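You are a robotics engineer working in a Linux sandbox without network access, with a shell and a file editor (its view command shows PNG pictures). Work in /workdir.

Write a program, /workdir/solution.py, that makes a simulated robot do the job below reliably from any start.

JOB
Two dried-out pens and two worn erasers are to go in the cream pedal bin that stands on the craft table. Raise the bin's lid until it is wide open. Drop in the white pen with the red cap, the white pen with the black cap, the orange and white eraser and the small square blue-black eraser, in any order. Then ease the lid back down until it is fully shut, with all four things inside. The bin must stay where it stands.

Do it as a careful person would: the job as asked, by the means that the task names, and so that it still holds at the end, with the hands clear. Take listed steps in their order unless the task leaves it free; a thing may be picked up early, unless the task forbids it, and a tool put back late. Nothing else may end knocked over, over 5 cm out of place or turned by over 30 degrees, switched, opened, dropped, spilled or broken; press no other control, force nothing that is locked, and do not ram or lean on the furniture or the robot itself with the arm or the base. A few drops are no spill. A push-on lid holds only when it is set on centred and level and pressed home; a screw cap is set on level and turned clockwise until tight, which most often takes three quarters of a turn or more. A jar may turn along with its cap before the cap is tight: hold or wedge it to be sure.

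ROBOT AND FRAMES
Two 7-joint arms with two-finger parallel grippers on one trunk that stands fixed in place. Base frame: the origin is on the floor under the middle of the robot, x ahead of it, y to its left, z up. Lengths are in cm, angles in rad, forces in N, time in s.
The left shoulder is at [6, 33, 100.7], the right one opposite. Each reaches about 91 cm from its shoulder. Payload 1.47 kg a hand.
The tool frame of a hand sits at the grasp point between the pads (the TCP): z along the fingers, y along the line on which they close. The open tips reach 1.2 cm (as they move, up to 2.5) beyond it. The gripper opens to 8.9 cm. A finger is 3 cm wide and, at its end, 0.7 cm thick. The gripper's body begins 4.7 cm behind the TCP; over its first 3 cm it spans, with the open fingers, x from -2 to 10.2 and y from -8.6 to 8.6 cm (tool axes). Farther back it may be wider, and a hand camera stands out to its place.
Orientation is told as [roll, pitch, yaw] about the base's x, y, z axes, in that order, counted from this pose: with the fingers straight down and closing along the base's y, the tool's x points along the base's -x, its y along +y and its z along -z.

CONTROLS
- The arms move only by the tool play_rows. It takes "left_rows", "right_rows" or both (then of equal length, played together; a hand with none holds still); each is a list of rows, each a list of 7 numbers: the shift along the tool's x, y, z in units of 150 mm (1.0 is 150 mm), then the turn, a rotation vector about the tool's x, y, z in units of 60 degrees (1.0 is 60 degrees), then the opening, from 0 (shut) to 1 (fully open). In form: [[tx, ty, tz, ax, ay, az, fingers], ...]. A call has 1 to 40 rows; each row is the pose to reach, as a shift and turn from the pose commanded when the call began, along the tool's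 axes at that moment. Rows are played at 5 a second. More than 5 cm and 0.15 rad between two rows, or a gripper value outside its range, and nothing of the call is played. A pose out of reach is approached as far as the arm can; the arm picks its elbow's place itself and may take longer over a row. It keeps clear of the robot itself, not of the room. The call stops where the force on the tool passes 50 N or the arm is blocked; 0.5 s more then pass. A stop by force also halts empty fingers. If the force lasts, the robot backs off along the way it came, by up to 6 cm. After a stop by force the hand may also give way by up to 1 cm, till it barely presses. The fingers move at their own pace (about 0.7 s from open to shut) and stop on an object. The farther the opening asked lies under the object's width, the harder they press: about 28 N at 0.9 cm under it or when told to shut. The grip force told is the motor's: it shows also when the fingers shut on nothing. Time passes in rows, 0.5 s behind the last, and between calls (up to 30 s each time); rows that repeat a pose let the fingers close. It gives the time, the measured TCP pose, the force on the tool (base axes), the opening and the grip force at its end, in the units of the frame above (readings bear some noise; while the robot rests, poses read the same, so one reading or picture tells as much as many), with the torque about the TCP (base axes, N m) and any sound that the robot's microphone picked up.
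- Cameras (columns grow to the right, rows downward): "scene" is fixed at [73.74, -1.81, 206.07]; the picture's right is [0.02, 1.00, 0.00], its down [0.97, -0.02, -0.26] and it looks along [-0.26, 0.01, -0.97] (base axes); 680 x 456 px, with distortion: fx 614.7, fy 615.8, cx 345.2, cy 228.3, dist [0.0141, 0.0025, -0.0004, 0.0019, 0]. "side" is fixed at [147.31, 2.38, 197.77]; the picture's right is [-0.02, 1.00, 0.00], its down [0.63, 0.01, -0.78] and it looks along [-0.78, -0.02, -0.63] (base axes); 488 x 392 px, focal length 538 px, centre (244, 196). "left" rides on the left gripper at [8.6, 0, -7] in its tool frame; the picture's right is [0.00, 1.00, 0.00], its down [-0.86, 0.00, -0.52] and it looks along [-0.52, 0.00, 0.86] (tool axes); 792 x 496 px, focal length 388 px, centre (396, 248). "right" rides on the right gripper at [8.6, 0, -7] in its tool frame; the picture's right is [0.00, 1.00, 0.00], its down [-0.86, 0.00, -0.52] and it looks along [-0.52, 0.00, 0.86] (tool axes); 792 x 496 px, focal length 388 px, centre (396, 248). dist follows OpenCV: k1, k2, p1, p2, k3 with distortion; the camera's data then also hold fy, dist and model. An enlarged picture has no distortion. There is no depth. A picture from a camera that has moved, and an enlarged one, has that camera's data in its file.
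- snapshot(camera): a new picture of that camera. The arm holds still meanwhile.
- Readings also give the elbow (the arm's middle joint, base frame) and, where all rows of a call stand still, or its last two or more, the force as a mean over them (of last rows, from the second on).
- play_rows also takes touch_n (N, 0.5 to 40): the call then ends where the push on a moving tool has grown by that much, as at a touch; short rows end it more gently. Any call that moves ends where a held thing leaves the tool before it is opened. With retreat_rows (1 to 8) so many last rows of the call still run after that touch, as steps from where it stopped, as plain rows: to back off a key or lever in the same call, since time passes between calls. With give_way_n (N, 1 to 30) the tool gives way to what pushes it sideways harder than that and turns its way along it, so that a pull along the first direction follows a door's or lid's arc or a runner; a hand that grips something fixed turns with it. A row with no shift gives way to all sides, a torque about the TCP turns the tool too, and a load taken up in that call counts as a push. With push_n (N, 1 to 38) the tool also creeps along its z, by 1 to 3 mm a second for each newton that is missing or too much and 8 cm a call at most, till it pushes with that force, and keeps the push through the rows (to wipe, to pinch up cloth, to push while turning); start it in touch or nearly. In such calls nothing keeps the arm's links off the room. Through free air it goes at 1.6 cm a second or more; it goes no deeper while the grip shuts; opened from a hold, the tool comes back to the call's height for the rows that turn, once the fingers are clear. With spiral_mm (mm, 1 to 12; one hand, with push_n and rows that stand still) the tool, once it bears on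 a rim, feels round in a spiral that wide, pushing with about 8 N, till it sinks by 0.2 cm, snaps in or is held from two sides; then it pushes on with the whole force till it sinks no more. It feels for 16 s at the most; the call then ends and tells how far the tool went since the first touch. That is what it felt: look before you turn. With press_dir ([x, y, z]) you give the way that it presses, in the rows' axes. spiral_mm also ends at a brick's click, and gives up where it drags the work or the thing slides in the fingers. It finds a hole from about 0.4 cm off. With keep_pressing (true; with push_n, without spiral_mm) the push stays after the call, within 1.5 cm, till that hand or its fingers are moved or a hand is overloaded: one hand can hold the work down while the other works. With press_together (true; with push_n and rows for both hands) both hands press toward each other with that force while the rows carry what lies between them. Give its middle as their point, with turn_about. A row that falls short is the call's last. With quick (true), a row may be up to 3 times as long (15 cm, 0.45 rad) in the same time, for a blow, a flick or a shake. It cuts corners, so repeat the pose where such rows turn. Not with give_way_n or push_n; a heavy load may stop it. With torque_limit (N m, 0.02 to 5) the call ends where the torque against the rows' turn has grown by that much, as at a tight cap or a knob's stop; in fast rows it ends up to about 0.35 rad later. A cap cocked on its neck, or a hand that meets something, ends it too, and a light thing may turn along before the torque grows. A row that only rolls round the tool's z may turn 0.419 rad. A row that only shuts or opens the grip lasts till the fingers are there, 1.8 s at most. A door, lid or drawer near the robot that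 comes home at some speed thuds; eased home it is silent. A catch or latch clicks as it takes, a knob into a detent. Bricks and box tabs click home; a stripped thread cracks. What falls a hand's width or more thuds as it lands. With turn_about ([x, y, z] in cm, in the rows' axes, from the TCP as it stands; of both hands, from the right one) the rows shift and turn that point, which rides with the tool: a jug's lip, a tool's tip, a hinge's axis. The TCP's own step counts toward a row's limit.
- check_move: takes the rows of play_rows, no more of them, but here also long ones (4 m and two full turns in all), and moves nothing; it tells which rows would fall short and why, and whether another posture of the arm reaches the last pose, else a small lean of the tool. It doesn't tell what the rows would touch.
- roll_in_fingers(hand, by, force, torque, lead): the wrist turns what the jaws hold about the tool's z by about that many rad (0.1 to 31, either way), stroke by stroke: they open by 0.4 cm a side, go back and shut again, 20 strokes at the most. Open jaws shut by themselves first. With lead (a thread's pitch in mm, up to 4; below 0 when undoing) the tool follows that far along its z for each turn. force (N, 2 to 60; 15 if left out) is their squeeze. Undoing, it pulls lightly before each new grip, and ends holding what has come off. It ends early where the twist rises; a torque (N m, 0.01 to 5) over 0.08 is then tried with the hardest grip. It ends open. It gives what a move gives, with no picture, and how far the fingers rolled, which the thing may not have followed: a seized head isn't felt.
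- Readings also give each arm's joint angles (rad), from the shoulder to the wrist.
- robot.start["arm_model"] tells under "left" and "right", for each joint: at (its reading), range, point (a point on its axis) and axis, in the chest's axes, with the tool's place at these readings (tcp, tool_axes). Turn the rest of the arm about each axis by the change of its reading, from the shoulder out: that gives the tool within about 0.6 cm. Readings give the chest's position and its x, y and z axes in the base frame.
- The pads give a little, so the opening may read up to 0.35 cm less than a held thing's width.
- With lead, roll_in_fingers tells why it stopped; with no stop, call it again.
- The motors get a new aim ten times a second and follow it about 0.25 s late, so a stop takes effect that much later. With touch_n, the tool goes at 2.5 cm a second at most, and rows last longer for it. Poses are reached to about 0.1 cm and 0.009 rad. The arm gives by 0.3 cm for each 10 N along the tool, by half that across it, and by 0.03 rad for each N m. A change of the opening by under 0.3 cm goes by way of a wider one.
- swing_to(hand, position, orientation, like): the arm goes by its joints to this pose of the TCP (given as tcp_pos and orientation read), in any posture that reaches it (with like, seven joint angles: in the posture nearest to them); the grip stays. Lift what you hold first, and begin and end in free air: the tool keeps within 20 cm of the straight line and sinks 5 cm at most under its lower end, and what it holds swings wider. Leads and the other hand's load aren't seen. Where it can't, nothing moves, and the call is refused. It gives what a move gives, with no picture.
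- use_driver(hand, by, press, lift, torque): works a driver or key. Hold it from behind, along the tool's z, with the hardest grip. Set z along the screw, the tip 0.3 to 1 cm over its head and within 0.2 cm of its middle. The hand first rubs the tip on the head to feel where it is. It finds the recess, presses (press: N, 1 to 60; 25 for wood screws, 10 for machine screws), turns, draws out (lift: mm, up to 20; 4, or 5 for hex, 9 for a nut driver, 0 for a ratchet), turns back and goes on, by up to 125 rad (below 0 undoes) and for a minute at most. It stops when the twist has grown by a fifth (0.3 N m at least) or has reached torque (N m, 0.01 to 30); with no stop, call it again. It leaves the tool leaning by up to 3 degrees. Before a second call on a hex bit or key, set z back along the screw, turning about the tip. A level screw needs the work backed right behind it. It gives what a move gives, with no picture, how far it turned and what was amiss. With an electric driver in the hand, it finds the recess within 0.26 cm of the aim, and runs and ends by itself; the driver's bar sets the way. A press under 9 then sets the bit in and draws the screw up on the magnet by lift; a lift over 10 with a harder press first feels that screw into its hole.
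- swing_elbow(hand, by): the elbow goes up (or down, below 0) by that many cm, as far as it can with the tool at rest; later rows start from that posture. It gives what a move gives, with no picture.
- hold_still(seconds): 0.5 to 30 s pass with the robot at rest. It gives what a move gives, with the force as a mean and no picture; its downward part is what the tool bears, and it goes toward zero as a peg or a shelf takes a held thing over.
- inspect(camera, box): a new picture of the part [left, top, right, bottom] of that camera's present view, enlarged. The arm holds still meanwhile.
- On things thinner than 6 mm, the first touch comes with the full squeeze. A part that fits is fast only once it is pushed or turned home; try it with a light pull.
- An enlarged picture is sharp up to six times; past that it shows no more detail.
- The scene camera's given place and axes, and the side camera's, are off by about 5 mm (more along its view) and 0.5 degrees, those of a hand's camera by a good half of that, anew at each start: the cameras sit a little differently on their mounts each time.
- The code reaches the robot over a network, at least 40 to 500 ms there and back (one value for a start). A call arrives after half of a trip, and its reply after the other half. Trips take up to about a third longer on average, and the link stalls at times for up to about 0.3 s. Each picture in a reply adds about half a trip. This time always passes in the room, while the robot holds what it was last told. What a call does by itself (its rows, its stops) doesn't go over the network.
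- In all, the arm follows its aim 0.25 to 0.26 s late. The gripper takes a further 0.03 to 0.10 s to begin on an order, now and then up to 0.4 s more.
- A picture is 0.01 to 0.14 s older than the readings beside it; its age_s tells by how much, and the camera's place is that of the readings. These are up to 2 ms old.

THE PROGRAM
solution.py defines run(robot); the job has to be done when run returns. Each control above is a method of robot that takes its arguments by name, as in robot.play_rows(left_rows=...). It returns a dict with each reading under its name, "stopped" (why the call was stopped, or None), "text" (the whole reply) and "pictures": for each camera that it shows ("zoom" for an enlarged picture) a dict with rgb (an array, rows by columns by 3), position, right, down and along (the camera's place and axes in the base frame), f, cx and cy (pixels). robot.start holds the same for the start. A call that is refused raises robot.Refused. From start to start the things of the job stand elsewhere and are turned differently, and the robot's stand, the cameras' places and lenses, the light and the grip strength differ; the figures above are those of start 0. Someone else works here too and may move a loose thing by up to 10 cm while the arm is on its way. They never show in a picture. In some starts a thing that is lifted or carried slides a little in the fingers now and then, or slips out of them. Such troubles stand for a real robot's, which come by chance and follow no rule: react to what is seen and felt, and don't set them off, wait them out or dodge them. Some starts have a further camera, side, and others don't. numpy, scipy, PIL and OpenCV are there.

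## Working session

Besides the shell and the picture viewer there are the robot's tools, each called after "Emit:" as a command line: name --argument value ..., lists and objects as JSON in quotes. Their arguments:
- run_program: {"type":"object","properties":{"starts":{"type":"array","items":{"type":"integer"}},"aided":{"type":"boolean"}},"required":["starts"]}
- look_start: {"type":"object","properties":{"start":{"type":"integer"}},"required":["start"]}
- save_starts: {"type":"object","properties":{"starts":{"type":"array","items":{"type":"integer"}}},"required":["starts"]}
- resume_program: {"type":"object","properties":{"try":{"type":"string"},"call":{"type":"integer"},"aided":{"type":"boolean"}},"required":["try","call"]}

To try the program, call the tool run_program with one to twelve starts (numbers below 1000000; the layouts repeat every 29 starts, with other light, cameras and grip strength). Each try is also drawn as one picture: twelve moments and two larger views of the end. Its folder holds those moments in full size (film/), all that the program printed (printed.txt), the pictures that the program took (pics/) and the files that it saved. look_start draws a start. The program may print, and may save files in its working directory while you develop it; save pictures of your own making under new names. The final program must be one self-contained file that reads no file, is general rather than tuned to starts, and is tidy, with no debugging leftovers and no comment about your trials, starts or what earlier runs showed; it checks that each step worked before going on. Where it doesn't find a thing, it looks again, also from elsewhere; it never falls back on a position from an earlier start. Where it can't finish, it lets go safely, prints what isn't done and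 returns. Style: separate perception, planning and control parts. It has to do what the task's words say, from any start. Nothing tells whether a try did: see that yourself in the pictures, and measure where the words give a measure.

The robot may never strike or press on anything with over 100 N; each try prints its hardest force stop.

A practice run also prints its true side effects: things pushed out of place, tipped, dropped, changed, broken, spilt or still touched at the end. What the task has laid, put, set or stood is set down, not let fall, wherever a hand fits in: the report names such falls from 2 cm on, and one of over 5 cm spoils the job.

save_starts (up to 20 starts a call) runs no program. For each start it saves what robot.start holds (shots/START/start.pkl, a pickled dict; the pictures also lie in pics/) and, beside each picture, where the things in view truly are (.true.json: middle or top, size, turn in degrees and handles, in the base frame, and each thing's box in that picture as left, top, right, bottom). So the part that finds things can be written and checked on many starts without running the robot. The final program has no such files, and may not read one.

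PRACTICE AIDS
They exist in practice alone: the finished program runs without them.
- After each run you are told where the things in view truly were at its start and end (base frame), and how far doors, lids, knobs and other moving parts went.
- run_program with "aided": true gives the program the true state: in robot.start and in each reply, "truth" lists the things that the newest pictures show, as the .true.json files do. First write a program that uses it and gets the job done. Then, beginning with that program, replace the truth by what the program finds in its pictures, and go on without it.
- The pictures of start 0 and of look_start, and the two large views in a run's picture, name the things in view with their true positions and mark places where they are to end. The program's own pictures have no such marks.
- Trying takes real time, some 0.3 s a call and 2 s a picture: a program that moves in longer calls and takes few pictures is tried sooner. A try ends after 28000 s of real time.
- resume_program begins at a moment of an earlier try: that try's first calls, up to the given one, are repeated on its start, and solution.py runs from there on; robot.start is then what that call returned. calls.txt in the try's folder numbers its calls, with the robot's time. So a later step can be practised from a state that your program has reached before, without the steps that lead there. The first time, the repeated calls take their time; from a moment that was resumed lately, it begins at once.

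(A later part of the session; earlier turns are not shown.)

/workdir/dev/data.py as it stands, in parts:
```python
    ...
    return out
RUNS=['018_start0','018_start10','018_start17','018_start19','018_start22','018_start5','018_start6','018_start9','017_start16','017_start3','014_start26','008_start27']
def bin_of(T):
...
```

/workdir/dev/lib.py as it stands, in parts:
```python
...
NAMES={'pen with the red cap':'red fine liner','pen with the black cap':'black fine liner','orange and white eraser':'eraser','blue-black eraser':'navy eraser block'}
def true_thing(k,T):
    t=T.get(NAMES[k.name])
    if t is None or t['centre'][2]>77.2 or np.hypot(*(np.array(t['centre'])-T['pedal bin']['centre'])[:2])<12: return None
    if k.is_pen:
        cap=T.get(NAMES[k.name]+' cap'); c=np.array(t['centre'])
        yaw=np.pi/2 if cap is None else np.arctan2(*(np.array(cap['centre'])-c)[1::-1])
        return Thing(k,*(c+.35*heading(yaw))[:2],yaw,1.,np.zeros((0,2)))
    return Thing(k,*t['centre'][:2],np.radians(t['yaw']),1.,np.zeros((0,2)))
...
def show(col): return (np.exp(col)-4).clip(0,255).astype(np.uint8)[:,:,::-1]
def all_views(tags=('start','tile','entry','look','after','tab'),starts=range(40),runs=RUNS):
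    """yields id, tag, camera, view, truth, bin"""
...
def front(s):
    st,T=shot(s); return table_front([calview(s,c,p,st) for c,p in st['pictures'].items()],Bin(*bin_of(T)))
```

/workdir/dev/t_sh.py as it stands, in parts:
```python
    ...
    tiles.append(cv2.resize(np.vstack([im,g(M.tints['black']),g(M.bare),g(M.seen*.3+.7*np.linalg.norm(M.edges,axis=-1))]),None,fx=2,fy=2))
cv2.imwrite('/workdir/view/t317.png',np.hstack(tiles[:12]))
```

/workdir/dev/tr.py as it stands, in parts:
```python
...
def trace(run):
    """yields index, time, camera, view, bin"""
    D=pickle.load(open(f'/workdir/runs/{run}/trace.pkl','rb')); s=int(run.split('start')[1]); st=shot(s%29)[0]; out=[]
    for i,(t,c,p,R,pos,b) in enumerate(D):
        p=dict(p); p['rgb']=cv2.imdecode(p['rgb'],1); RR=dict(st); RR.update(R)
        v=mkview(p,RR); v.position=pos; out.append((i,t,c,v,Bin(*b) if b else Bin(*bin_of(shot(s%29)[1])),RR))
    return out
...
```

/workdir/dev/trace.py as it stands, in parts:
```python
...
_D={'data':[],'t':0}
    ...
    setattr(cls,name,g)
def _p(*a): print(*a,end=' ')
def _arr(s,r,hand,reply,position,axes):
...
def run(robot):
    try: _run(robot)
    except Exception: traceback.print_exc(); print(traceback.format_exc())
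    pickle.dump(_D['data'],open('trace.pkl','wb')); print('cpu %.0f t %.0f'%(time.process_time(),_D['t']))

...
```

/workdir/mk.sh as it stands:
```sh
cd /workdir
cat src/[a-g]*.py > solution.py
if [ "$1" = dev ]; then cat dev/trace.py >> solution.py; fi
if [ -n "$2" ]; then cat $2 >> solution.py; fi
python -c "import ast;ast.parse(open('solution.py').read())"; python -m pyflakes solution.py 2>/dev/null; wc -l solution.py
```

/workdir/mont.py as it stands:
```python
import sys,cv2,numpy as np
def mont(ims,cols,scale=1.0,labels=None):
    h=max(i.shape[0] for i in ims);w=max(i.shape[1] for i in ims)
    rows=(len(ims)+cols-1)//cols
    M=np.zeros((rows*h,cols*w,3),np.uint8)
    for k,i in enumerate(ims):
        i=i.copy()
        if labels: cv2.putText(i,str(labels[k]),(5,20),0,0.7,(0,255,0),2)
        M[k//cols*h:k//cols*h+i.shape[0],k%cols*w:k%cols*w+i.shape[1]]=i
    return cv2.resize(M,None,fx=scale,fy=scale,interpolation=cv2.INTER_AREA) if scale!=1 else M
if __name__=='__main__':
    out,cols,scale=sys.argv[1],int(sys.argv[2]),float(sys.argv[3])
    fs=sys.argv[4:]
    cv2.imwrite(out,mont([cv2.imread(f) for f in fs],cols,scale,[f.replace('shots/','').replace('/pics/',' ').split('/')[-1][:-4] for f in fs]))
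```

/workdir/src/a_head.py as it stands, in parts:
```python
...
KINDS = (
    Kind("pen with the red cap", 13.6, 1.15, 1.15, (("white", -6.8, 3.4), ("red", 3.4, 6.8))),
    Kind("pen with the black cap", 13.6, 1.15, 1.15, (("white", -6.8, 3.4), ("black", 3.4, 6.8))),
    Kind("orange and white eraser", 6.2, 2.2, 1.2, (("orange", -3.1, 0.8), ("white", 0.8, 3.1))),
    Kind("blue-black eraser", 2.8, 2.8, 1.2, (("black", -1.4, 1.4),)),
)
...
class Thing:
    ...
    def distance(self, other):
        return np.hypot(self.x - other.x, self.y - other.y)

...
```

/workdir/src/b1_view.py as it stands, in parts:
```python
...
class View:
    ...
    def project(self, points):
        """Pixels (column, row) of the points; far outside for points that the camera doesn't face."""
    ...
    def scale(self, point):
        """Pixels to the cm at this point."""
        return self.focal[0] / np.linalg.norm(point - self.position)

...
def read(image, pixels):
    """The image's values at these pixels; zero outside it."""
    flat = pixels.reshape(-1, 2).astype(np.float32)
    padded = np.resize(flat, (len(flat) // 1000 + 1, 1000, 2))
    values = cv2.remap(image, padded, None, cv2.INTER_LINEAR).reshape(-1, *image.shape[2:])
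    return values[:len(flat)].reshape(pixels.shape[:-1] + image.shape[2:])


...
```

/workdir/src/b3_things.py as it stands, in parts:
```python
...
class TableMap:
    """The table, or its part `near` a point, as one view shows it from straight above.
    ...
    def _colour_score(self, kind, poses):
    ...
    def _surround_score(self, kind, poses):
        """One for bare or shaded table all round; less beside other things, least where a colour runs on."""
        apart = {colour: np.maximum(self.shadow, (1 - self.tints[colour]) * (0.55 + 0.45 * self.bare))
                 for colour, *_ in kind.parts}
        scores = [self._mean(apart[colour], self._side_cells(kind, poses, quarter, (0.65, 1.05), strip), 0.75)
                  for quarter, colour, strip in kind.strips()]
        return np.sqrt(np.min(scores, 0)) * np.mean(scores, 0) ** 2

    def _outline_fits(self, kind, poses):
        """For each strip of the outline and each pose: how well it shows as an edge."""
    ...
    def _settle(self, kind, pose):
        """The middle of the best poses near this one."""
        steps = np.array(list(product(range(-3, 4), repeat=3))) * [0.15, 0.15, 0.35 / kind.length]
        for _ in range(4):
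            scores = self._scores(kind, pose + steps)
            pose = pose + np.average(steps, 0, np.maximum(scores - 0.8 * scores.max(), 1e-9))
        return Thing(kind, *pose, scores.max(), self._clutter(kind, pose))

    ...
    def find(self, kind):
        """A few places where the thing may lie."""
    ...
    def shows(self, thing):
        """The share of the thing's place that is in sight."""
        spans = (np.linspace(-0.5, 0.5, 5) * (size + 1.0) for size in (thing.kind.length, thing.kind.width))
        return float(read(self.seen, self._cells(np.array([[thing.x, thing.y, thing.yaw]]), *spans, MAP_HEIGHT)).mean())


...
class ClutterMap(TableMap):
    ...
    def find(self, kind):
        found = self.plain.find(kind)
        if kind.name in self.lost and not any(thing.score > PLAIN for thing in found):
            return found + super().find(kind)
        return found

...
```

```bash
cd /workdir/dev; export OMP_NUM_THREADS=1; cat > t_c.py <<'E'
from lib import *
tiles=[]
def tile(v,P,half=9):
    u=v.project(P); r=half*v.scale(P); M=np.array([[150/r,0,150-u[0]*150/r],[0,150/r,150-u[1]*150/r]])
    im=cv2.warpAffine(show(v.colour).copy(),M,(300,300),flags=cv2.INTER_CUBIC); return cv2.convertScaleAbs(im,alpha=min(2.5,200/np.percentile(im,98)))
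for run,tag,ki,spot,lim in (('017_start16','entry',2,None,.4),('018_start6','entry',3,None,.56),('014_start26','tab',3,(82.4,48),.45),('018_start9','tile',3,(76.4,30.4),.45),('018_start9','look',1,(57.6,-53.9),.45)):
    for sid,_,cam,v,T,B in all_views(tags=(tag,),runs=[run]):
        k=KINDS[ki]; t=true_thing(k,T); M=TableMap(v,B,front(int(run.split('start')[1]))); F=M.find(k)
        if spot:
            if any(np.hypot(f.x-spot[0],f.y-spot[1])<2 and f.score>lim for f in F): tiles.append(tile(v,np.array([*spot,77]))); break
        elif t and M.shows(t)>.9 and max([f.score for f in F if f.distance(t)<2.5],default=0)<lim:
            f=M._settle(k,np.array([t.x,t.y,t.yaw])); P=np.array([[f.x,f.y,f.yaw]]); print(run,v.position.round(),t.middle,T[NAMES[k.name]]['centre'],f.score,M._colour_score(k,P),M._surround_score(k,P),M._outline_fits(k,P).T.round(2)); tiles.append(tile(v,t.middle)); break
cv2.imwrite('/workdir/view/t317.png',np.hstack(tiles))
E
python t_c.py
```

```text
017_start16 [ 47. -33. 104.] [46.6  8.8 76.6] [46.6, 8.8, 76.6] 0.1712832 [0.19386746] [0.80518204] [[0.51 0.39 0.71 0.52 0.66 0.11]]
018_start6 [ 37. -21. 103.] [ 42.8 -28.7  76.6] [42.8, -28.7, 76.6] 0.5252078 [0.03029294] [0.8891492] [[0.91 0.83 0.95 0.89]]
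```

View /workdir/view/t317.png

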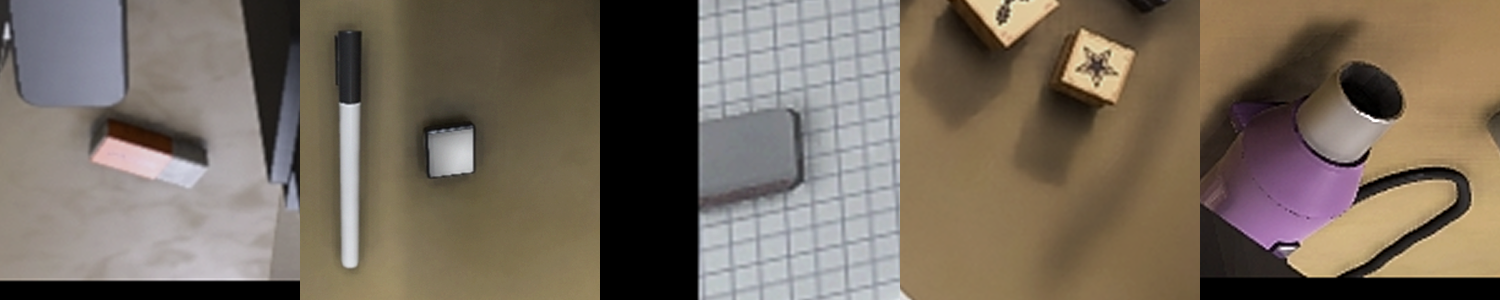

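```bash
cd /workdir; python - <<'E'
s=open('dev/trace.py').read()
s=s.replace("def _p(*a): print(*a,end=' ')","_LOG=[]\ndef _p(*a): _LOG.append(' '.join(map(str,a)))")
s=s.replace("print('cpu %.0f t %.0f'%(time.process_time(),_D['t']))","_p('\\ncpu %.0f t %.0f\\n'%(time.process_time(),_D['t'])); open('log.txt','w').write(' '.join(_LOG))")
open('dev/trace.py','w').write(s)
E
cp -r src dev/old/src_v10; sh mk.sh dev; python -c "print([s%29 for s in (172,150,151,152,153,154,155,156,157,158,159,160)])"; df -h /workdir | tail -1
```

```text
2082 solution.py
[27, 5, 6, 7, 8, 9, 10, 11, 12, 13, 14, 15]
/dev/vda        252G  6.2G   76G   8% /
```

Emit:
run_program --starts '[172,150,151,152,153,154,155,156,157,158,159,160]'

```text
start 172: the program ran to its end; ended at 390 s after 127 calls; force stops 0; side effects: none; picture: runs/051_start172/film.png
truly, at the start (base frame, cm): pedal bin lid middle [58.9, 2.7, 112.3], turned to -0.0 degrees (shut 0.0, open 94.0); eraser middle [50.6, 28.5, 76.6], turned -15.0 degrees; pedal bin middle [58.9, 2.8, 93.2], turned -3.0 degrees; navy eraser block middle [36.6, -7.1, 76.6], turned -4.0 degrees; black fine liner middle [42.1, -19.7, 76.6], turned 0.0 degrees; red fine liner middle [41.0, 31.4, 76.6], turned 0.0 degrees
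truly, at the end (base frame, cm): pedal bin lid middle [58.9, 2.7, 112.3], turned to -0.0 degrees (shut 0.0, open 94.0); eraser middle [56.5, 1.6, 79.0], turned -14.0 degrees; pedal bin middle [58.9, 2.8, 93.2], turned -3.0 degrees; navy eraser block middle [59.4, 3.3, 80.1], turned -124.0 degrees; black fine liner middle [58.4, -2.8, 79.5], turned -63.0 degrees; red fine liner middle [60.0, 3.3, 79.0], turned -123.0 degrees
truly, parts that move: pedal bin lid turns from 0 (shut) to 94 (open) degrees: -0 at the start, -0 to 94 on the way, -0 at the end; pedal turns from 0 (shut) to 6 (open) degrees: -0 at the start, -0 to -0 on the way, -0 at the end; stamping platform lid turns from 0 (shut) to 115 (open) degrees: -0.2 at the start, -0.2 to -0.2 on the way, -0.2 at the end; heat tool switch slides from 0 (shut) to 8 (open) mm: 0 at the start, 0 to 0 on the way, 0 at the end; stamp cleaner pump slides from 0 (shut) to 6 (open) mm: -0 at the start, -0 to -0 on the way, -0 at the end
Done: all four things are in the bin and its lid is shut.

start 150: the program ran to its end; ended at 381 s after 148 calls; force stops 0; side effects: none; picture: runs/051_start150/film.png
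truly, at the start (base frame, cm): pedal bin lid middle [53.2, -11.2, 112.3], turned to -0.0 degrees (shut 0.0, open 94.0); eraser middle [44.9, 31.3, 76.6], turned -4.0 degrees; pedal bin middle [53.3, -11.2, 93.2], turned -83.0 degrees; navy eraser block middle [56.4, -34.4, 76.6], turned 66.0 degrees; black fine liner middle [37.1, -24.7, 76.6], turned 0.0 degrees; red fine liner middle [36.0, 26.4, 76.6], turned 0.0 degrees
truly, at the end (base frame, cm): pedal bin lid middle [53.2, -11.2, 112.3], turned to -0.0 degrees (shut 0.0, open 94.0); eraser middle [53.0, -11.7, 79.0], turned 124.0 degrees; pedal bin middle [53.3, -11.2, 93.2], turned -83.0 degrees; navy eraser block middle [55.9, -9.2, 79.8], turned -138.0 degrees
truly, parts that move: pedal bin lid turns from 0 (shut) to 94 (open) degrees: -0 at the start, -0 to 94 on the way, -0 at the end; pedal turns from 0 (shut) to 6 (open) degrees: -0 at the start, -0 to -0 on the way, -0 at the end; heat tool switch slides from 0 (shut) to 8 (open) mm: 0 at the start, 0 to 0 on the way, 0 at the end; stamp cleaner pump slides from 0 (shut) to 6 (open) mm: -0 at the start, -0 to -0 on the way, -0 at the end; stamping platform lid turns from 0 (shut) to 115 (open) degrees: -0.2 at the start, -0.2 to -0.2 on the way, -0.2 at the end
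Done: all four things are in the bin and its lid is shut.

start 151: the program ran to its end; ended at 390 s after 135 calls; force stops 0; side effects: none; picture: runs/051_start151/film.png
truly, at the start (base frame, cm): pedal bin lid middle [50.8, -4.8, 112.3], turned to -0.0 degrees (shut 0.0, open 94.0); eraser middle [32.0, -0.7, 76.6], turned 151.0 degrees; pedal bin middle [50.8, -4.7, 93.2], turned 9.0 degrees; navy eraser block middle [42.8, -28.7, 76.6], turned -174.0 degrees; black fine liner middle [37.1, -29.7, 76.6], turned 0.0 degrees; red fine liner middle [36.0, 21.4, 76.6], turned 0.0 degrees
truly, at the end (base frame, cm): pedal bin lid middle [50.8, -4.8, 112.3], turned to -0.0 degrees (shut 0.0, open 94.0); eraser middle [51.2, -6.2, 79.5], turned 84.0 degrees; pedal bin middle [50.8, -4.7, 93.2], turned 9.0 degrees; navy eraser block middle [49.6, -2.9, 79.8], turned -124.0 degrees; black fine liner middle [50.3, -10.0, 79.0], turned 52.0 degrees; red fine liner middle [54.5, -4.0, 79.0], turned 53.0 degrees
truly, parts that move: pedal bin lid turns from 0 (shut) to 94 (open) degrees: -0 at the start, -0 to 94 on the way, -0 at the end; pedal turns from 0 (shut) to 6 (open) degrees: -0 at the start, -0 to -0 on the way, -0 at the end; stamping platform lid turns from 0 (shut) to 115 (open) degrees: -0.2 at the start, -0.2 to -0.2 on the way, -0.2 at the end; heat tool switch slides from 0 (shut) to 8 (open) mm: 0 at the start, 0 to 0 on the way, 0 at the end; stamp cleaner pump slides from 0 (shut) to 6 (open) mm: -0 at the start, -0 to -0 on the way, -0 at the end
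Done: all four things are in the bin and its lid is shut.

start 152: the program ran to its end; ended at 444 s after 157 calls; force stops 0; side effects: none; picture: runs/051_start152/film.png
truly, at the start (base frame, cm): pedal bin lid middle [56.5, -1.4, 112.3], turned to -0.0 degrees (shut 0.0, open 94.0); eraser middle [48.1, 24.5, 76.6], turned -116.0 degrees; pedal bin middle [56.4, -1.4, 93.2], turned 87.0 degrees; navy eraser block middle [53.9, -36.1, 76.6], turned 130.0 degrees; black fine liner middle [37.1, -24.7, 76.6], turned 0.0 degrees; red fine liner middle [36.0, 26.4, 76.6], turned 0.0 degrees
truly, at the end (base frame, cm): pedal bin lid middle [56.5, -1.4, 112.3], turned to -0.0 degrees (shut 0.0, open 94.0); eraser middle [56.8, -4.2, 79.0], turned -64.0 degrees; pedal bin middle [56.4, -1.4, 93.2], turned 87.0 degrees; navy eraser block middle [55.9, -2.8, 80.1], turned 164.0 degrees; black fine liner middle [51.7, -4.5, 79.0], turned -139.0 degrees; red fine liner middle [61.4, -2.8, 79.0], turned 50.0 degrees
truly, parts that move: pedal bin lid turns from 0 (shut) to 94 (open) degrees: -0 at the start, -0 to 94 on the way, -0 at the end; pedal turns from 0 (shut) to 6 (open) degrees: -0 at the start, -0 to -0 on the way, -0 at the end; seal press lever turns from 24 (shut) to 0 (open) degrees: 24 at the start, 24 to 24 on the way, 24 at the end; stamping platform lid turns from 0 (shut) to 115 (open) degrees: -0.2 at the start, -0.2 to -0.2 on the way, -0.2 at the end; heat tool switch slides from 0 (shut) to 8 (open) mm: 0 at the start, 0 to 0 on the way, 0 at the end; stamp cleaner pump slides from 0 (shut) to 6 (open) mm: -0 at the start, -0 to -0 on the way, -0 at the end
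Done: all four things are in the bin and its lid is shut.

start 153: the program ran to its end; ended at 449 s after 165 calls; force stops 0; side effects: none; picture: runs/051_start153/film.png
truly, at the start (base frame, cm): pedal bin lid middle [56.9, -6.1, 112.3], turned to -0.0 degrees (shut 0.0, open 94.0); eraser middle [43.8, 36.0, 76.6], turned 78.0 degrees; pedal bin middle [56.8, -6.1, 93.2], turned 103.0 degrees; navy eraser block middle [60.3, -41.4, 76.6], turned 173.0 degrees; black fine liner middle [42.1, -29.7, 76.6], turned 0.0 degrees; red fine liner middle [41.0, 21.4, 76.6], turned 0.0 degrees
truly, at the end (base frame, cm): pedal bin lid middle [56.9, -6.1, 112.3], turned to -0.0 degrees (shut 0.0, open 94.0); eraser middle [61.3, -7.2, 79.0], turned -87.0 degrees; pedal bin middle [56.8, -6.1, 93.2], turned 103.0 degrees; navy eraser block middle [54.8, 2.7, 79.0], turned 128.0 degrees; black fine liner middle [54.5, -7.7, 79.9], turned 30.0 degrees; red fine liner middle [57.0, -6.5, 79.0], turned -38.0 degrees
truly, parts that move: pedal bin lid turns from 0 (shut) to 94 (open) degrees: -0 at the start, -0 to 94 on the way, -0 at the end; pedal turns from 0 (shut) to 6 (open) degrees: -0 at the start, -0 to -0 on the way, -0 at the end; heat tool switch slides from 0 (shut) to 8 (open) mm: 0 at the start, 0 to 0 on the way, 0 at the end; stamp cleaner pump slides from 0 (shut) to 6 (open) mm: -0 at the start, -0 to -0 on the way, -0 at the end; stamping platform lid turns from 0 (shut) to 115 (open) degrees: -0.2 at the start, -0.2 to -0.2 on the way, -0.2 at the end; seal press lever turns from 24 (shut) to 0 (open) degrees: 24 at the start, 24 to 24 on the way, 24 at the end; tag punch lever turns from 24 (shut) to 0 (open) degrees: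 24 at the start, 24 to 24 on the way, 24 at the end
Done: all four things are in the bin and its lid is shut.

start 154: the program ran to its end; ended at 485 s after 162 calls; force stops 0; side effects: none; picture: runs/051_start154/film.png
truly, at the start (base frame, cm): pedal bin lid middle [51.8, -11.7, 112.3], turned to -0.0 degrees (shut 0.0, open 94.0); eraser middle [37.4, 33.4, 76.6], turned 83.0 degrees; pedal bin middle [51.8, -11.6, 93.2], turned -1.0 degrees; navy eraser block middle [38.5, -32.4, 76.6], turned 81.0 degrees; black fine liner middle [32.1, -24.7, 76.6], turned 0.0 degrees; red fine liner middle [31.0, 26.4, 76.6], turned 0.0 degrees
truly, at the end (base frame, cm): pedal bin lid middle [51.8, -11.7, 112.3], turned to -0.0 degrees (shut 0.0, open 94.0); eraser middle [51.1, -14.4, 79.0], turned 108.0 degrees; pedal bin middle [51.8, -11.6, 93.2], turned -1.0 degrees; navy eraser block middle [57.3, -4.0, 79.0], turned 91.0 degrees
truly, parts that move: pedal bin lid turns from 0 (shut) to 94 (open) degrees: -0 at the start, -0 to 94 on the way, -0 at the end; pedal turns from 0 (shut) to 6 (open) degrees: -0 at the start, -0 to -0 on the way, -0 at the end; stamp cleaner pump slides from 0 (shut) to 6 (open) mm: -0 at the start, -0 to -0 on the way, -0 at the end; heat tool switch slides from 0 (shut) to 8 (open) mm: 0 at the start, 0 to 0 on the way, 0 at the end; stamping platform lid turns from 0 (shut) to 115 (open) degrees: -0.2 at the start, -0.2 to -0.2 on the way, -0.2 at the end
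Done: all four things are in the bin and its lid is shut.

start 155: the program ran to its end; ended at 448 s after 160 calls; force stops 0; side effects: none; picture: runs/051_start155/film.png
truly, at the start (base frame, cm): pedal bin lid middle [49.8, -10.3, 112.3], turned to -0.0 degrees (shut 0.0, open 94.0); eraser middle [43.4, 10.4, 76.6], turned -7.0 degrees; pedal bin middle [49.8, -10.4, 93.2], turned -165.0 degrees; navy eraser block middle [28.5, -36.4, 76.6], turned -156.0 degrees; black fine liner middle [32.1, -24.7, 76.6], turned 0.0 degrees; red fine liner middle [31.0, 26.4, 76.6], turned 0.0 degrees
truly, at the end (base frame, cm): pedal bin lid middle [49.8, -10.3, 112.3], turned to -0.0 degrees (shut 0.0, open 94.0); eraser middle [49.7, -10.3, 79.0], turned -54.0 degrees; pedal bin middle [49.8, -10.4, 93.2], turned -165.0 degrees; black fine liner middle [46.8, -14.7, 79.0], turned -131.0 degrees; red fine liner middle [47.2, -18.8, 79.0], turned 77.0 degrees
truly, parts that move: pedal bin lid turns from 0 (shut) to 94 (open) degrees: -0 at the start, -0 to 94 on the way, -0 at the end; pedal turns from 0 (shut) to 6 (open) degrees: -0 at the start, -0 to -0 on the way, -0 at the end; stamp cleaner pump slides from 0 (shut) to 6 (open) mm: -0 at the start, -0 to -0 on the way, -0 at the end; heat tool switch slides from 0 (shut) to 8 (open) mm: 0 at the start, 0 to 0 on the way, 0 at the end
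Done: all four things are in the bin and its lid is shut.

start 156: the program ran to its end; ended at 390 s after 126 calls; force stops 0; side effects: none; picture: runs/051_start156/film.png
truly, at the start (base frame, cm): pedal bin lid middle [55.8, -14.5, 112.3], turned to -0.0 degrees (shut 0.0, open 94.0); eraser middle [46.2, 7.7, 76.6], turned 75.0 degrees; pedal bin middle [55.8, -14.4, 93.2], turned 9.0 degrees; navy eraser block middle [46.5, -45.1, 76.6], turned -165.0 degrees; black fine liner middle [37.1, -29.7, 76.6], turned 0.0 degrees; red fine liner middle [36.0, 21.4, 76.6], turned 0.0 degrees
truly, at the end (base frame, cm): pedal bin lid middle [55.8, -14.5, 112.3], turned to -0.0 degrees (shut 0.0, open 94.0); eraser middle [56.4, -14.6, 79.0], turned 123.0 degrees; pedal bin middle [55.8, -14.4, 93.2], turned 9.0 degrees; navy eraser block middle [54.8, -16.2, 79.8], turned -53.0 degrees; black fine liner middle [54.0, -9.8, 79.0], turned -119.0 degrees; red fine liner middle [53.5, -17.0, 79.0], turned 47.0 degrees
truly, parts that move: pedal bin lid turns from 0 (shut) to 94 (open) degrees: -0 at the start, -0 to 94 on the way, -0 at the end; pedal turns from 0 (shut) to 6 (open) degrees: -0 at the start, -0 to -0 on the way, -0 at the end; stamp cleaner pump slides from 0 (shut) to 6 (open) mm: -0 at the start, -0 to -0 on the way, -0 at the end; heat tool switch slides from 0 (shut) to 8 (open) mm: 0 at the start, 0 to 0 on the way, 0 at the end; stamping platform lid turns from 0 (shut) to 115 (open) degrees: -0.2 at the start, -0.2 to -0.2 on the way, -0.2 at the end
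Done: all four things are in the bin and its lid is shut.

start 157: the program ran to its end; ended at 391 s after 127 calls; force stops 0; side effects: none; picture: runs/051_start157/film.png
truly, at the start (base frame, cm): pedal bin lid middle [54.4, -2.1, 112.3], turned to -0.0 degrees (shut 0.0, open 94.0); eraser middle [46.6, 25.5, 76.6], turned -134.0 degrees; pedal bin middle [54.4, -2.0, 93.2], turned -12.0 degrees; navy eraser block middle [43.1, -38.1, 76.6], turned 33.0 degrees; black fine liner middle [37.1, -29.7, 76.6], turned 0.0 degrees; red fine liner middle [36.0, 21.4, 76.6], turned 0.0 degrees
truly, at the end (base frame, cm): pedal bin lid middle [54.4, -2.1, 112.3], turned to -0.0 degrees (shut 0.0, open 94.0); eraser middle [54.4, -3.8, 79.6], turned -150.0 degrees; pedal bin middle [54.4, -2.0, 93.2], turned -12.0 degrees; navy eraser block middle [53.9, -4.1, 80.7], turned 146.0 degrees; black fine liner middle [48.6, -2.2, 79.0], turned 22.0 degrees; red fine liner middle [57.0, -2.2, 79.0], turned 16.0 degrees
truly, parts that move: pedal bin lid turns from 0 (shut) to 94 (open) degrees: -0 at the start, -0 to 94 on the way, -0 at the end; pedal turns from 0 (shut) to 6 (open) degrees: -0 at the start, -0 to -0 on the way, -0 at the end; heat tool switch slides from 0 (shut) to 8 (open) mm: 0 at the start, 0 to 0 on the way, 0 at the end; stamping platform lid turns from 0 (shut) to 115 (open) degrees: -0.2 at the start, -0.2 to -0.2 on the way, -0.2 at the end
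Done: all four things are in the bin and its lid is shut.

start 158: the program ran to its end; ended at 430 s after 160 calls; force stops 0; side effects: none; picture: runs/051_start158/film.png
truly, at the start (base frame, cm): pedal bin lid middle [49.8, -0.9, 112.3], turned to -0.0 degrees (shut 0.0, open 94.0); eraser middle [43.7, 31.2, 76.6], turned -63.0 degrees; pedal bin middle [49.8, -1.0, 93.2], turned -173.0 degrees; navy eraser block middle [35.5, -36.4, 76.6], turned 89.0 degrees; black fine liner middle [32.1, -24.7, 76.6], turned 0.0 degrees; red fine liner middle [31.0, 26.4, 76.6], turned 0.0 degrees
truly, at the end (base frame, cm): pedal bin lid middle [49.8, -0.9, 112.3], turned to -0.0 degrees (shut 0.0, open 94.0); eraser middle [53.0, -1.2, 79.0], turned -48.0 degrees; pedal bin middle [49.8, -1.0, 93.2], turned -173.0 degrees; navy eraser block middle [50.0, -0.1, 80.6], turned 38.0 degrees
truly, parts that move: pedal bin lid turns from 0 (shut) to 94 (open) degrees: -0 at the start, -0 to 94 on the way, -0 at the end; pedal turns from 0 (shut) to 6 (open) degrees: -0 at the start, -0 to -0 on the way, -0 at the end; heat tool switch slides from 0 (shut) to 8 (open) mm: 0 at the start, 0 to 0 on the way, 0 at the end; stamp cleaner pump slides from 0 (shut) to 6 (open) mm: -0 at the start, -0 to -0 on the way, -0 at the end; stamping platform lid turns from 0 (shut) to 115 (open) degrees: -0.2 at the start, -0.2 to -0.2 on the way, -0.2 at the end
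The orange and white eraser has slipped out of the fingers.
Done: all four things are in the bin and its lid is shut.

start 159: the program ran to its end; ended at 468 s after 165 calls; force stops 0; side effects: none; picture: runs/051_start159/film.png
truly, at the start (base frame, cm): pedal bin lid middle [59.2, -6.4, 112.3], turned to -0.0 degrees (shut 0.0, open 94.0); eraser middle [40.4, 21.8, 76.6], turned 9.0 degrees; pedal bin middle [59.1, -6.4, 93.2], turned 95.0 degrees; navy eraser block middle [60.2, -31.8, 76.6], turned 90.0 degrees; black fine liner middle [42.1, -19.7, 76.6], turned 0.0 degrees; red fine liner middle [41.0, 31.4, 76.6], turned 0.0 degrees
truly, at the end (base frame, cm): pedal bin lid middle [59.2, -6.4, 112.3], turned to -0.0 degrees (shut 0.0, open 94.0); eraser middle [55.0, -5.8, 79.0], turned -3.0 degrees; pedal bin middle [59.1, -6.4, 93.2], turned 95.0 degrees; navy eraser block middle [59.3, -6.7, 81.0], turned 102.0 degrees; black fine liner middle [56.8, -1.9, 79.6], turned -149.0 degrees; red fine liner middle [59.8, -5.9, 79.0], turned -34.0 degrees
truly, parts that move: pedal bin lid turns from 0 (shut) to 94 (open) degrees: -0 at the start, -0 to 94 on the way, -0 at the end; pedal turns from 0 (shut) to 6 (open) degrees: -0 at the start, -0 to -0 on the way, -0 at the end; stamping platform lid turns from 0 (shut) to 115 (open) degrees: -0.2 at the start, -0.2 to -0.2 on the way, -0.2 at the end; heat tool switch slides from 0 (shut) to 8 (open) mm: 0 at the start, 0 to 0 on the way, 0 at the end; stamp cleaner pump slides from 0 (shut) to 6 (open) mm: -0 at the start, -0 to -0 on the way, -0 at the end; seal press lever turns from 24 (shut) to 0 (open) degrees: 24 at the start, 24 to 24 on the way, 24 at the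 end; tag punch lever turns from 24 (shut) to 0 (open) degrees: 24 at the start, 24 to 24 on the way, 24 at the end
Done: all four things are in the bin and its lid is shut.

start 160: the program ran to its end; ended at 496 s after 169 calls; force stops 0; side effects: none; picture: runs/051_start160/film.png
truly, at the start (base frame, cm): pedal bin lid middle [58.8, 2.4, 112.3], turned to -0.0 degrees (shut 0.0, open 94.0); eraser middle [40.7, 22.2, 76.6], turned -1.0 degrees; pedal bin middle [58.7, 2.4, 93.2], turned 83.0 degrees; navy eraser block middle [51.0, -23.7, 76.6], turned 94.0 degrees; black fine liner middle [42.1, -19.7, 76.6], turned 0.0 degrees; red fine liner middle [41.0, 31.4, 76.6], turned 0.0 degrees
truly, at the end (base frame, cm): pedal bin lid middle [58.8, 2.4, 112.3], turned to -0.0 degrees (shut 0.0, open 94.0); eraser middle [56.9, -3.5, 79.0], turned 110.0 degrees; pedal bin middle [58.7, 2.4, 93.2], turned 83.0 degrees; navy eraser block middle [60.4, 2.1, 79.0], turned 105.0 degrees
truly, parts that move: pedal bin lid turns from 0 (shut) to 94 (open) degrees: -0 at the start, -0 to 94 on the way, -0 at the end; pedal turns from 0 (shut) to 6 (open) degrees: -0 at the start, -0 to -0 on the way, -0 at the end; stamping platform lid turns from 0 (shut) to 115 (open) degrees: -0.2 at the start, -0.2 to -0.2 on the way, -0.2 at the end; heat tool switch slides from 0 (shut) to 8 (open) mm: 0 at the start, 0 to 0 on the way, 0 at the end; stamp cleaner pump slides from 0 (shut) to 6 (open) mm: -0 at the start, -0 to -0 on the way, -0 at the end; seal press lever turns from 24 (shut) to 0 (open) degrees: 24 at the start, 24 to 24 on the way, 24 at the end
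The orange and white eraser has slipped out of the fingers.
Done: all four things are in the bin and its lid is shut.
```

```bash
cd /workdir; cat dev/verify.py; OMP_NUM_THREADS=1 python dev/verify.py 051; for s in 158 160; do cat runs/051_start$s/log.txt; done; grep -l -E "NOTARR|NOTRAVEL|NOPLAN|NOGRIP|REPLAN|ANEW|BEND|LIDWAY" runs/051_*/log.txt
```

```text
"""verify.py RUN : crop of the bin's floor in the last scene picture with the lid open, and of the last picture."""
import sys,glob,json,re,numpy as np,cv2
run=sys.argv[1]
tiles=[]
for d in sorted(glob.glob(f'runs/{run}_start*'),key=lambda s:int(s.split('start')[-1])):
    ps=sorted(glob.glob(d+'/pics/*_scene.png'))
    a,b=cv2.imread(ps[-2]),cv2.imread(ps[-1]); j=json.load(open(ps[-2][:-4]+'.json'))
    # bin's mouth: where the last picture is much lighter than the one before
    ch=cv2.GaussianBlur((np.log(b.astype(np.float32)+4)-np.log(a.astype(np.float32)+4)).mean(-1),(0,0),25)
    y,x=np.unravel_index(ch.argmax(),ch.shape)
    r=75
    pad=lambda im:cv2.copyMakeBorder(im,r,r,r,r,cv2.BORDER_CONSTANT)[y:y+2*r,x:x+2*r]
    t=(np.clip(pad(a)/255.*1.6,0,1)**0.6*255).astype(np.uint8)
    t=cv2.resize(t,(390,390),interpolation=cv2.INTER_CUBIC)
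    t[-100:,-100:]=cv2.resize(pad(b),(100,100),interpolation=cv2.INTER_AREA)
    cv2.putText(t,d.split('start')[-1],(4,22),0,0.8,(0,255,255),2)
    tiles.append(t)
while len(tiles)%4: tiles.append(0*tiles[0])
cv2.imwrite(f'view/verify_{run}.png',np.vstack([np.hstack(tiles[i:i+4]) for i in range(0,len(tiles),4)]))
L(50,7) L(49,7) BIN 49.82 -0.95 yaw 96.3 (+90: -173.7) n=6 
ARC right c0.8 0>94 t=65 seen 95 AFAR 
red ca t=81 (30.9 26.7 90 s1.00) 0.4/s1.00 0.4/s1.00 r c3.1 q0[0,0,0,0,0] w1.15 R0.8^120 g <thud> 
black  t=143 (32.2 -24.2 89 s1.00) 0.0/s1.00 0.1/s0.86 l c4.0 q0[0,0,0,0,0] w1.11 R2.0^119 g <thud> 
orange t=201 (44.3 30.9 -61 s1.00) 0.7/s0.99 0.7/s0.99 l c2.3 q0[0,0,0,0,0] w2.20 R0.4^118 
  NOTARR t=230 left the held thing left th [ 1.  19.1 -3.7] [0.0, -1.0, 0.3] w0.00 <thud> NOTRAVEL left NOTIN [50. 20. 76.] notgained AFAR 
orange t=235 (47.5 27.6 -94 s1.00) 0.5/s1.00 0.5/s1.00 l c5.4 q1[1,0,0,0,0] w6.44 R0.7^117 g <thud> 
blue-b t=286 (35.5 -36.3 -2 s0.89) 0.1/s0.73 0.0/s0.94 r c5.2 q0[0,0,0,0,0] w2.80 R2.1^119 g <thud> 
ARC right c0.6 94>0 t=412 seen 0 
cpu 103 t 430
L(67,1) L(67,1) BIN 58.78 2.51 yaw 352.8 (+90: 82.8) n=6 
ARC left c1.0 0>94 t=78 seen 96 AFAR 
red ca t=88 (41.3 31.6 90 s1.00) 0.4/s0.84 0.6/s0.71 l c5.4 q0[0,0,0,0,0] w1.10 R1.2^120 g <thud> 
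black  t=178 (42.2 -19.4 89 s1.00) 0.1/s1.00 0.1/s1.00 r c3.7 q0[0,0,0,0,0] w1.12 R0.7^120 g g g <thud> 
orange t=254 (40.7 22.0 -2 s1.00) 0.4/s1.00 0.4/s0.98 l c7.1 q1[0,0,0,0,0] w6.37 
  NOTARR t=303 left the held thing left th [-0.   0.1 -3.9] [0.0, 0.2, -0.4] w0.00 NOTIN [41. 22. 76.] notgained AFAR 
orange t=308 (42.0 20.3 -16 s0.68 EDGE) (41.1 20.7 -13 s0.70 EDGE) (41.3 20.9 -18 s0.63 EDGE) l c4.6 q0[0,-1,0,0,0] w1.15 R0.9^118 g <thud> 
blue-b t=376 (52.3 -24.8 2 s0.72) (51.0 -23.4 4 s0.75) (51.0 -23.4 4 s0.89) r c3.1 q1[0,0,0,0,0] w2.81 R0.6^118 g <thud> 
ARC right c0.5 94>0 t=483 seen 0 
cpu 182 t 496
runs/051_start150/log.txt
runs/051_start154/log.txt
runs/051_start158/log.txt
runs/051_start160/log.txt
```

View /workdir/view/verify_051.png

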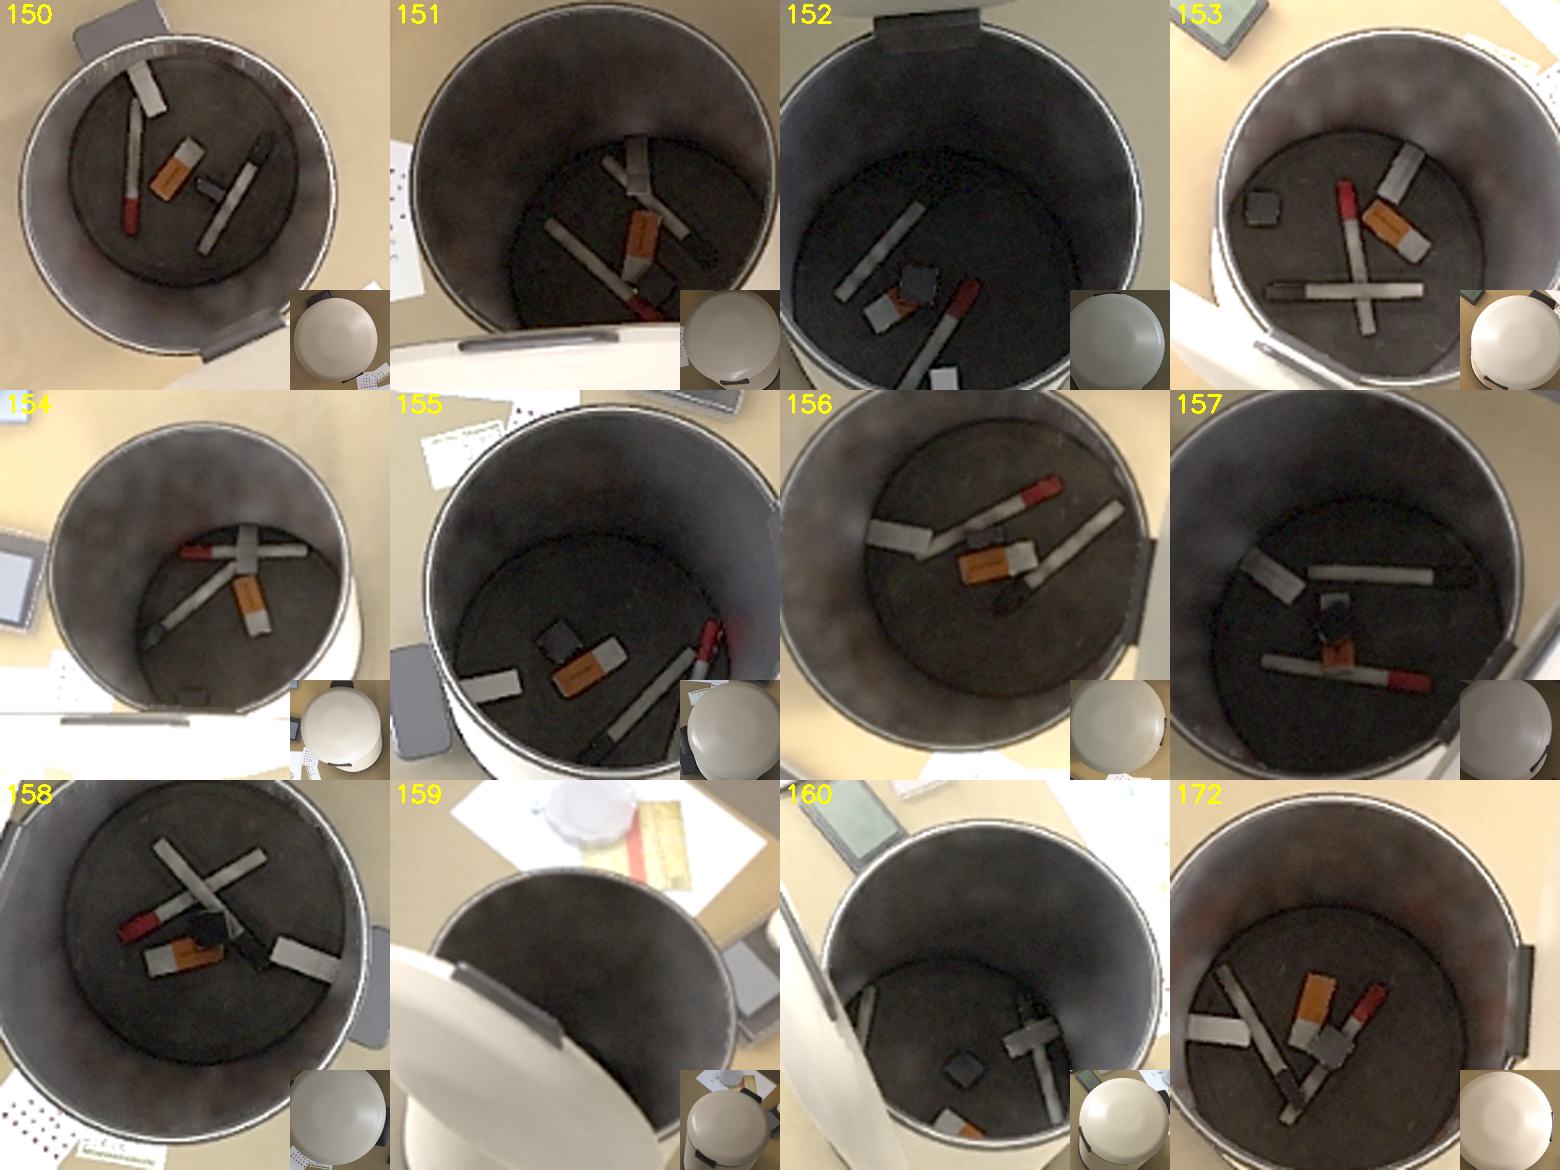

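```bash
cd /workdir; for s in 150 154; do cat runs/051_start$s/log.txt; done
```

```text
L(45,-12) L(45,-12) BIN 53.40 -11.15 yaw 189.2 (+90: -80.8) n=6 
ARC left c1.8 0>94 t=60 seen 94 AFAR 
red ca t=72 (36.1 26.7 90 s1.00) 0.2/s1.00 0.1/s1.00 r c3.0 q0[0,0,0,0,0] w1.13 R0.9^119 g <thud> 
black  t=128 (37.3 -24.4 89 s0.60) 0.2/s0.59 0.2/s0.57 r c2.8 q0[0,0,0,0,0] w1.11 R0.8^119 g <thud> 
orange t=190 (45.3 31.3 -3 s1.00) 0.6/s1.00 0.7/s1.00 l c2.9 q0[0,0,0,0,0] NOGRIP AFAR 
orange t=225 (46.1 36.5 -1 s0.98) 0.8/s1.00 0.8/s1.00 l c3.8 q0[0,0,0,0,0] w2.22 R0.9^118 g g g <thud> 
blue-b t=276 (55.7 -34.9 66 s0.55) (56.5 -34.4 66 s0.94) (56.5 -34.3 67 s0.91) r c1.9 q1[0,0,0,0,0] w2.81 R0.4^117 g <thud> 
ARC left c1.4 94>0 t=370 seen 0 
cpu 53 t 381
L(52,-20) L(52,-20) BIN 51.78 -11.75 yaw 268.3 (+90: -1.7) n=6 
ARC left c1.0 0>94 t=66 seen 94 AFAR 
red ca t=81 (30.9 26.4 90 s1.00) 0.3/s1.00 0.3/s1.00 r c4.5 q0[0,0,0,0,0] w1.12 R2.3^118 g <thud> 
black  t=165 (32.3 -24.1 89 s1.00) 0.6/s1.00 0.7/s1.00 r c3.0 q0[0,-1,0,0,0] w1.11 R0.8^120 g g g <thud> 
orange t=235 (37.4 33.2 82 s1.00) 0.3/s1.00 0.2/s1.00 l c6.4 q1[0,0,0,0,0] w6.22 R1.5^118 g <thud> 
blue-b t=302 (38.7 -32.6 82 s0.88) 0.3/s0.92 0.3/s0.91 r c2.0 q1[0,0,0,0,0] NOGRIP AFAR L(38,-33) 
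blue-b t=369 (45.7 -30.0 -2 s0.55) 0.1/s0.56 0.2/s0.52 r c11.9 q1[-6,0,-1,0,0] w3.61 R0.7^119 g <thud> 
ARC left c0.8 94>0 t=472 seen 0 
cpu 99 t 485
```

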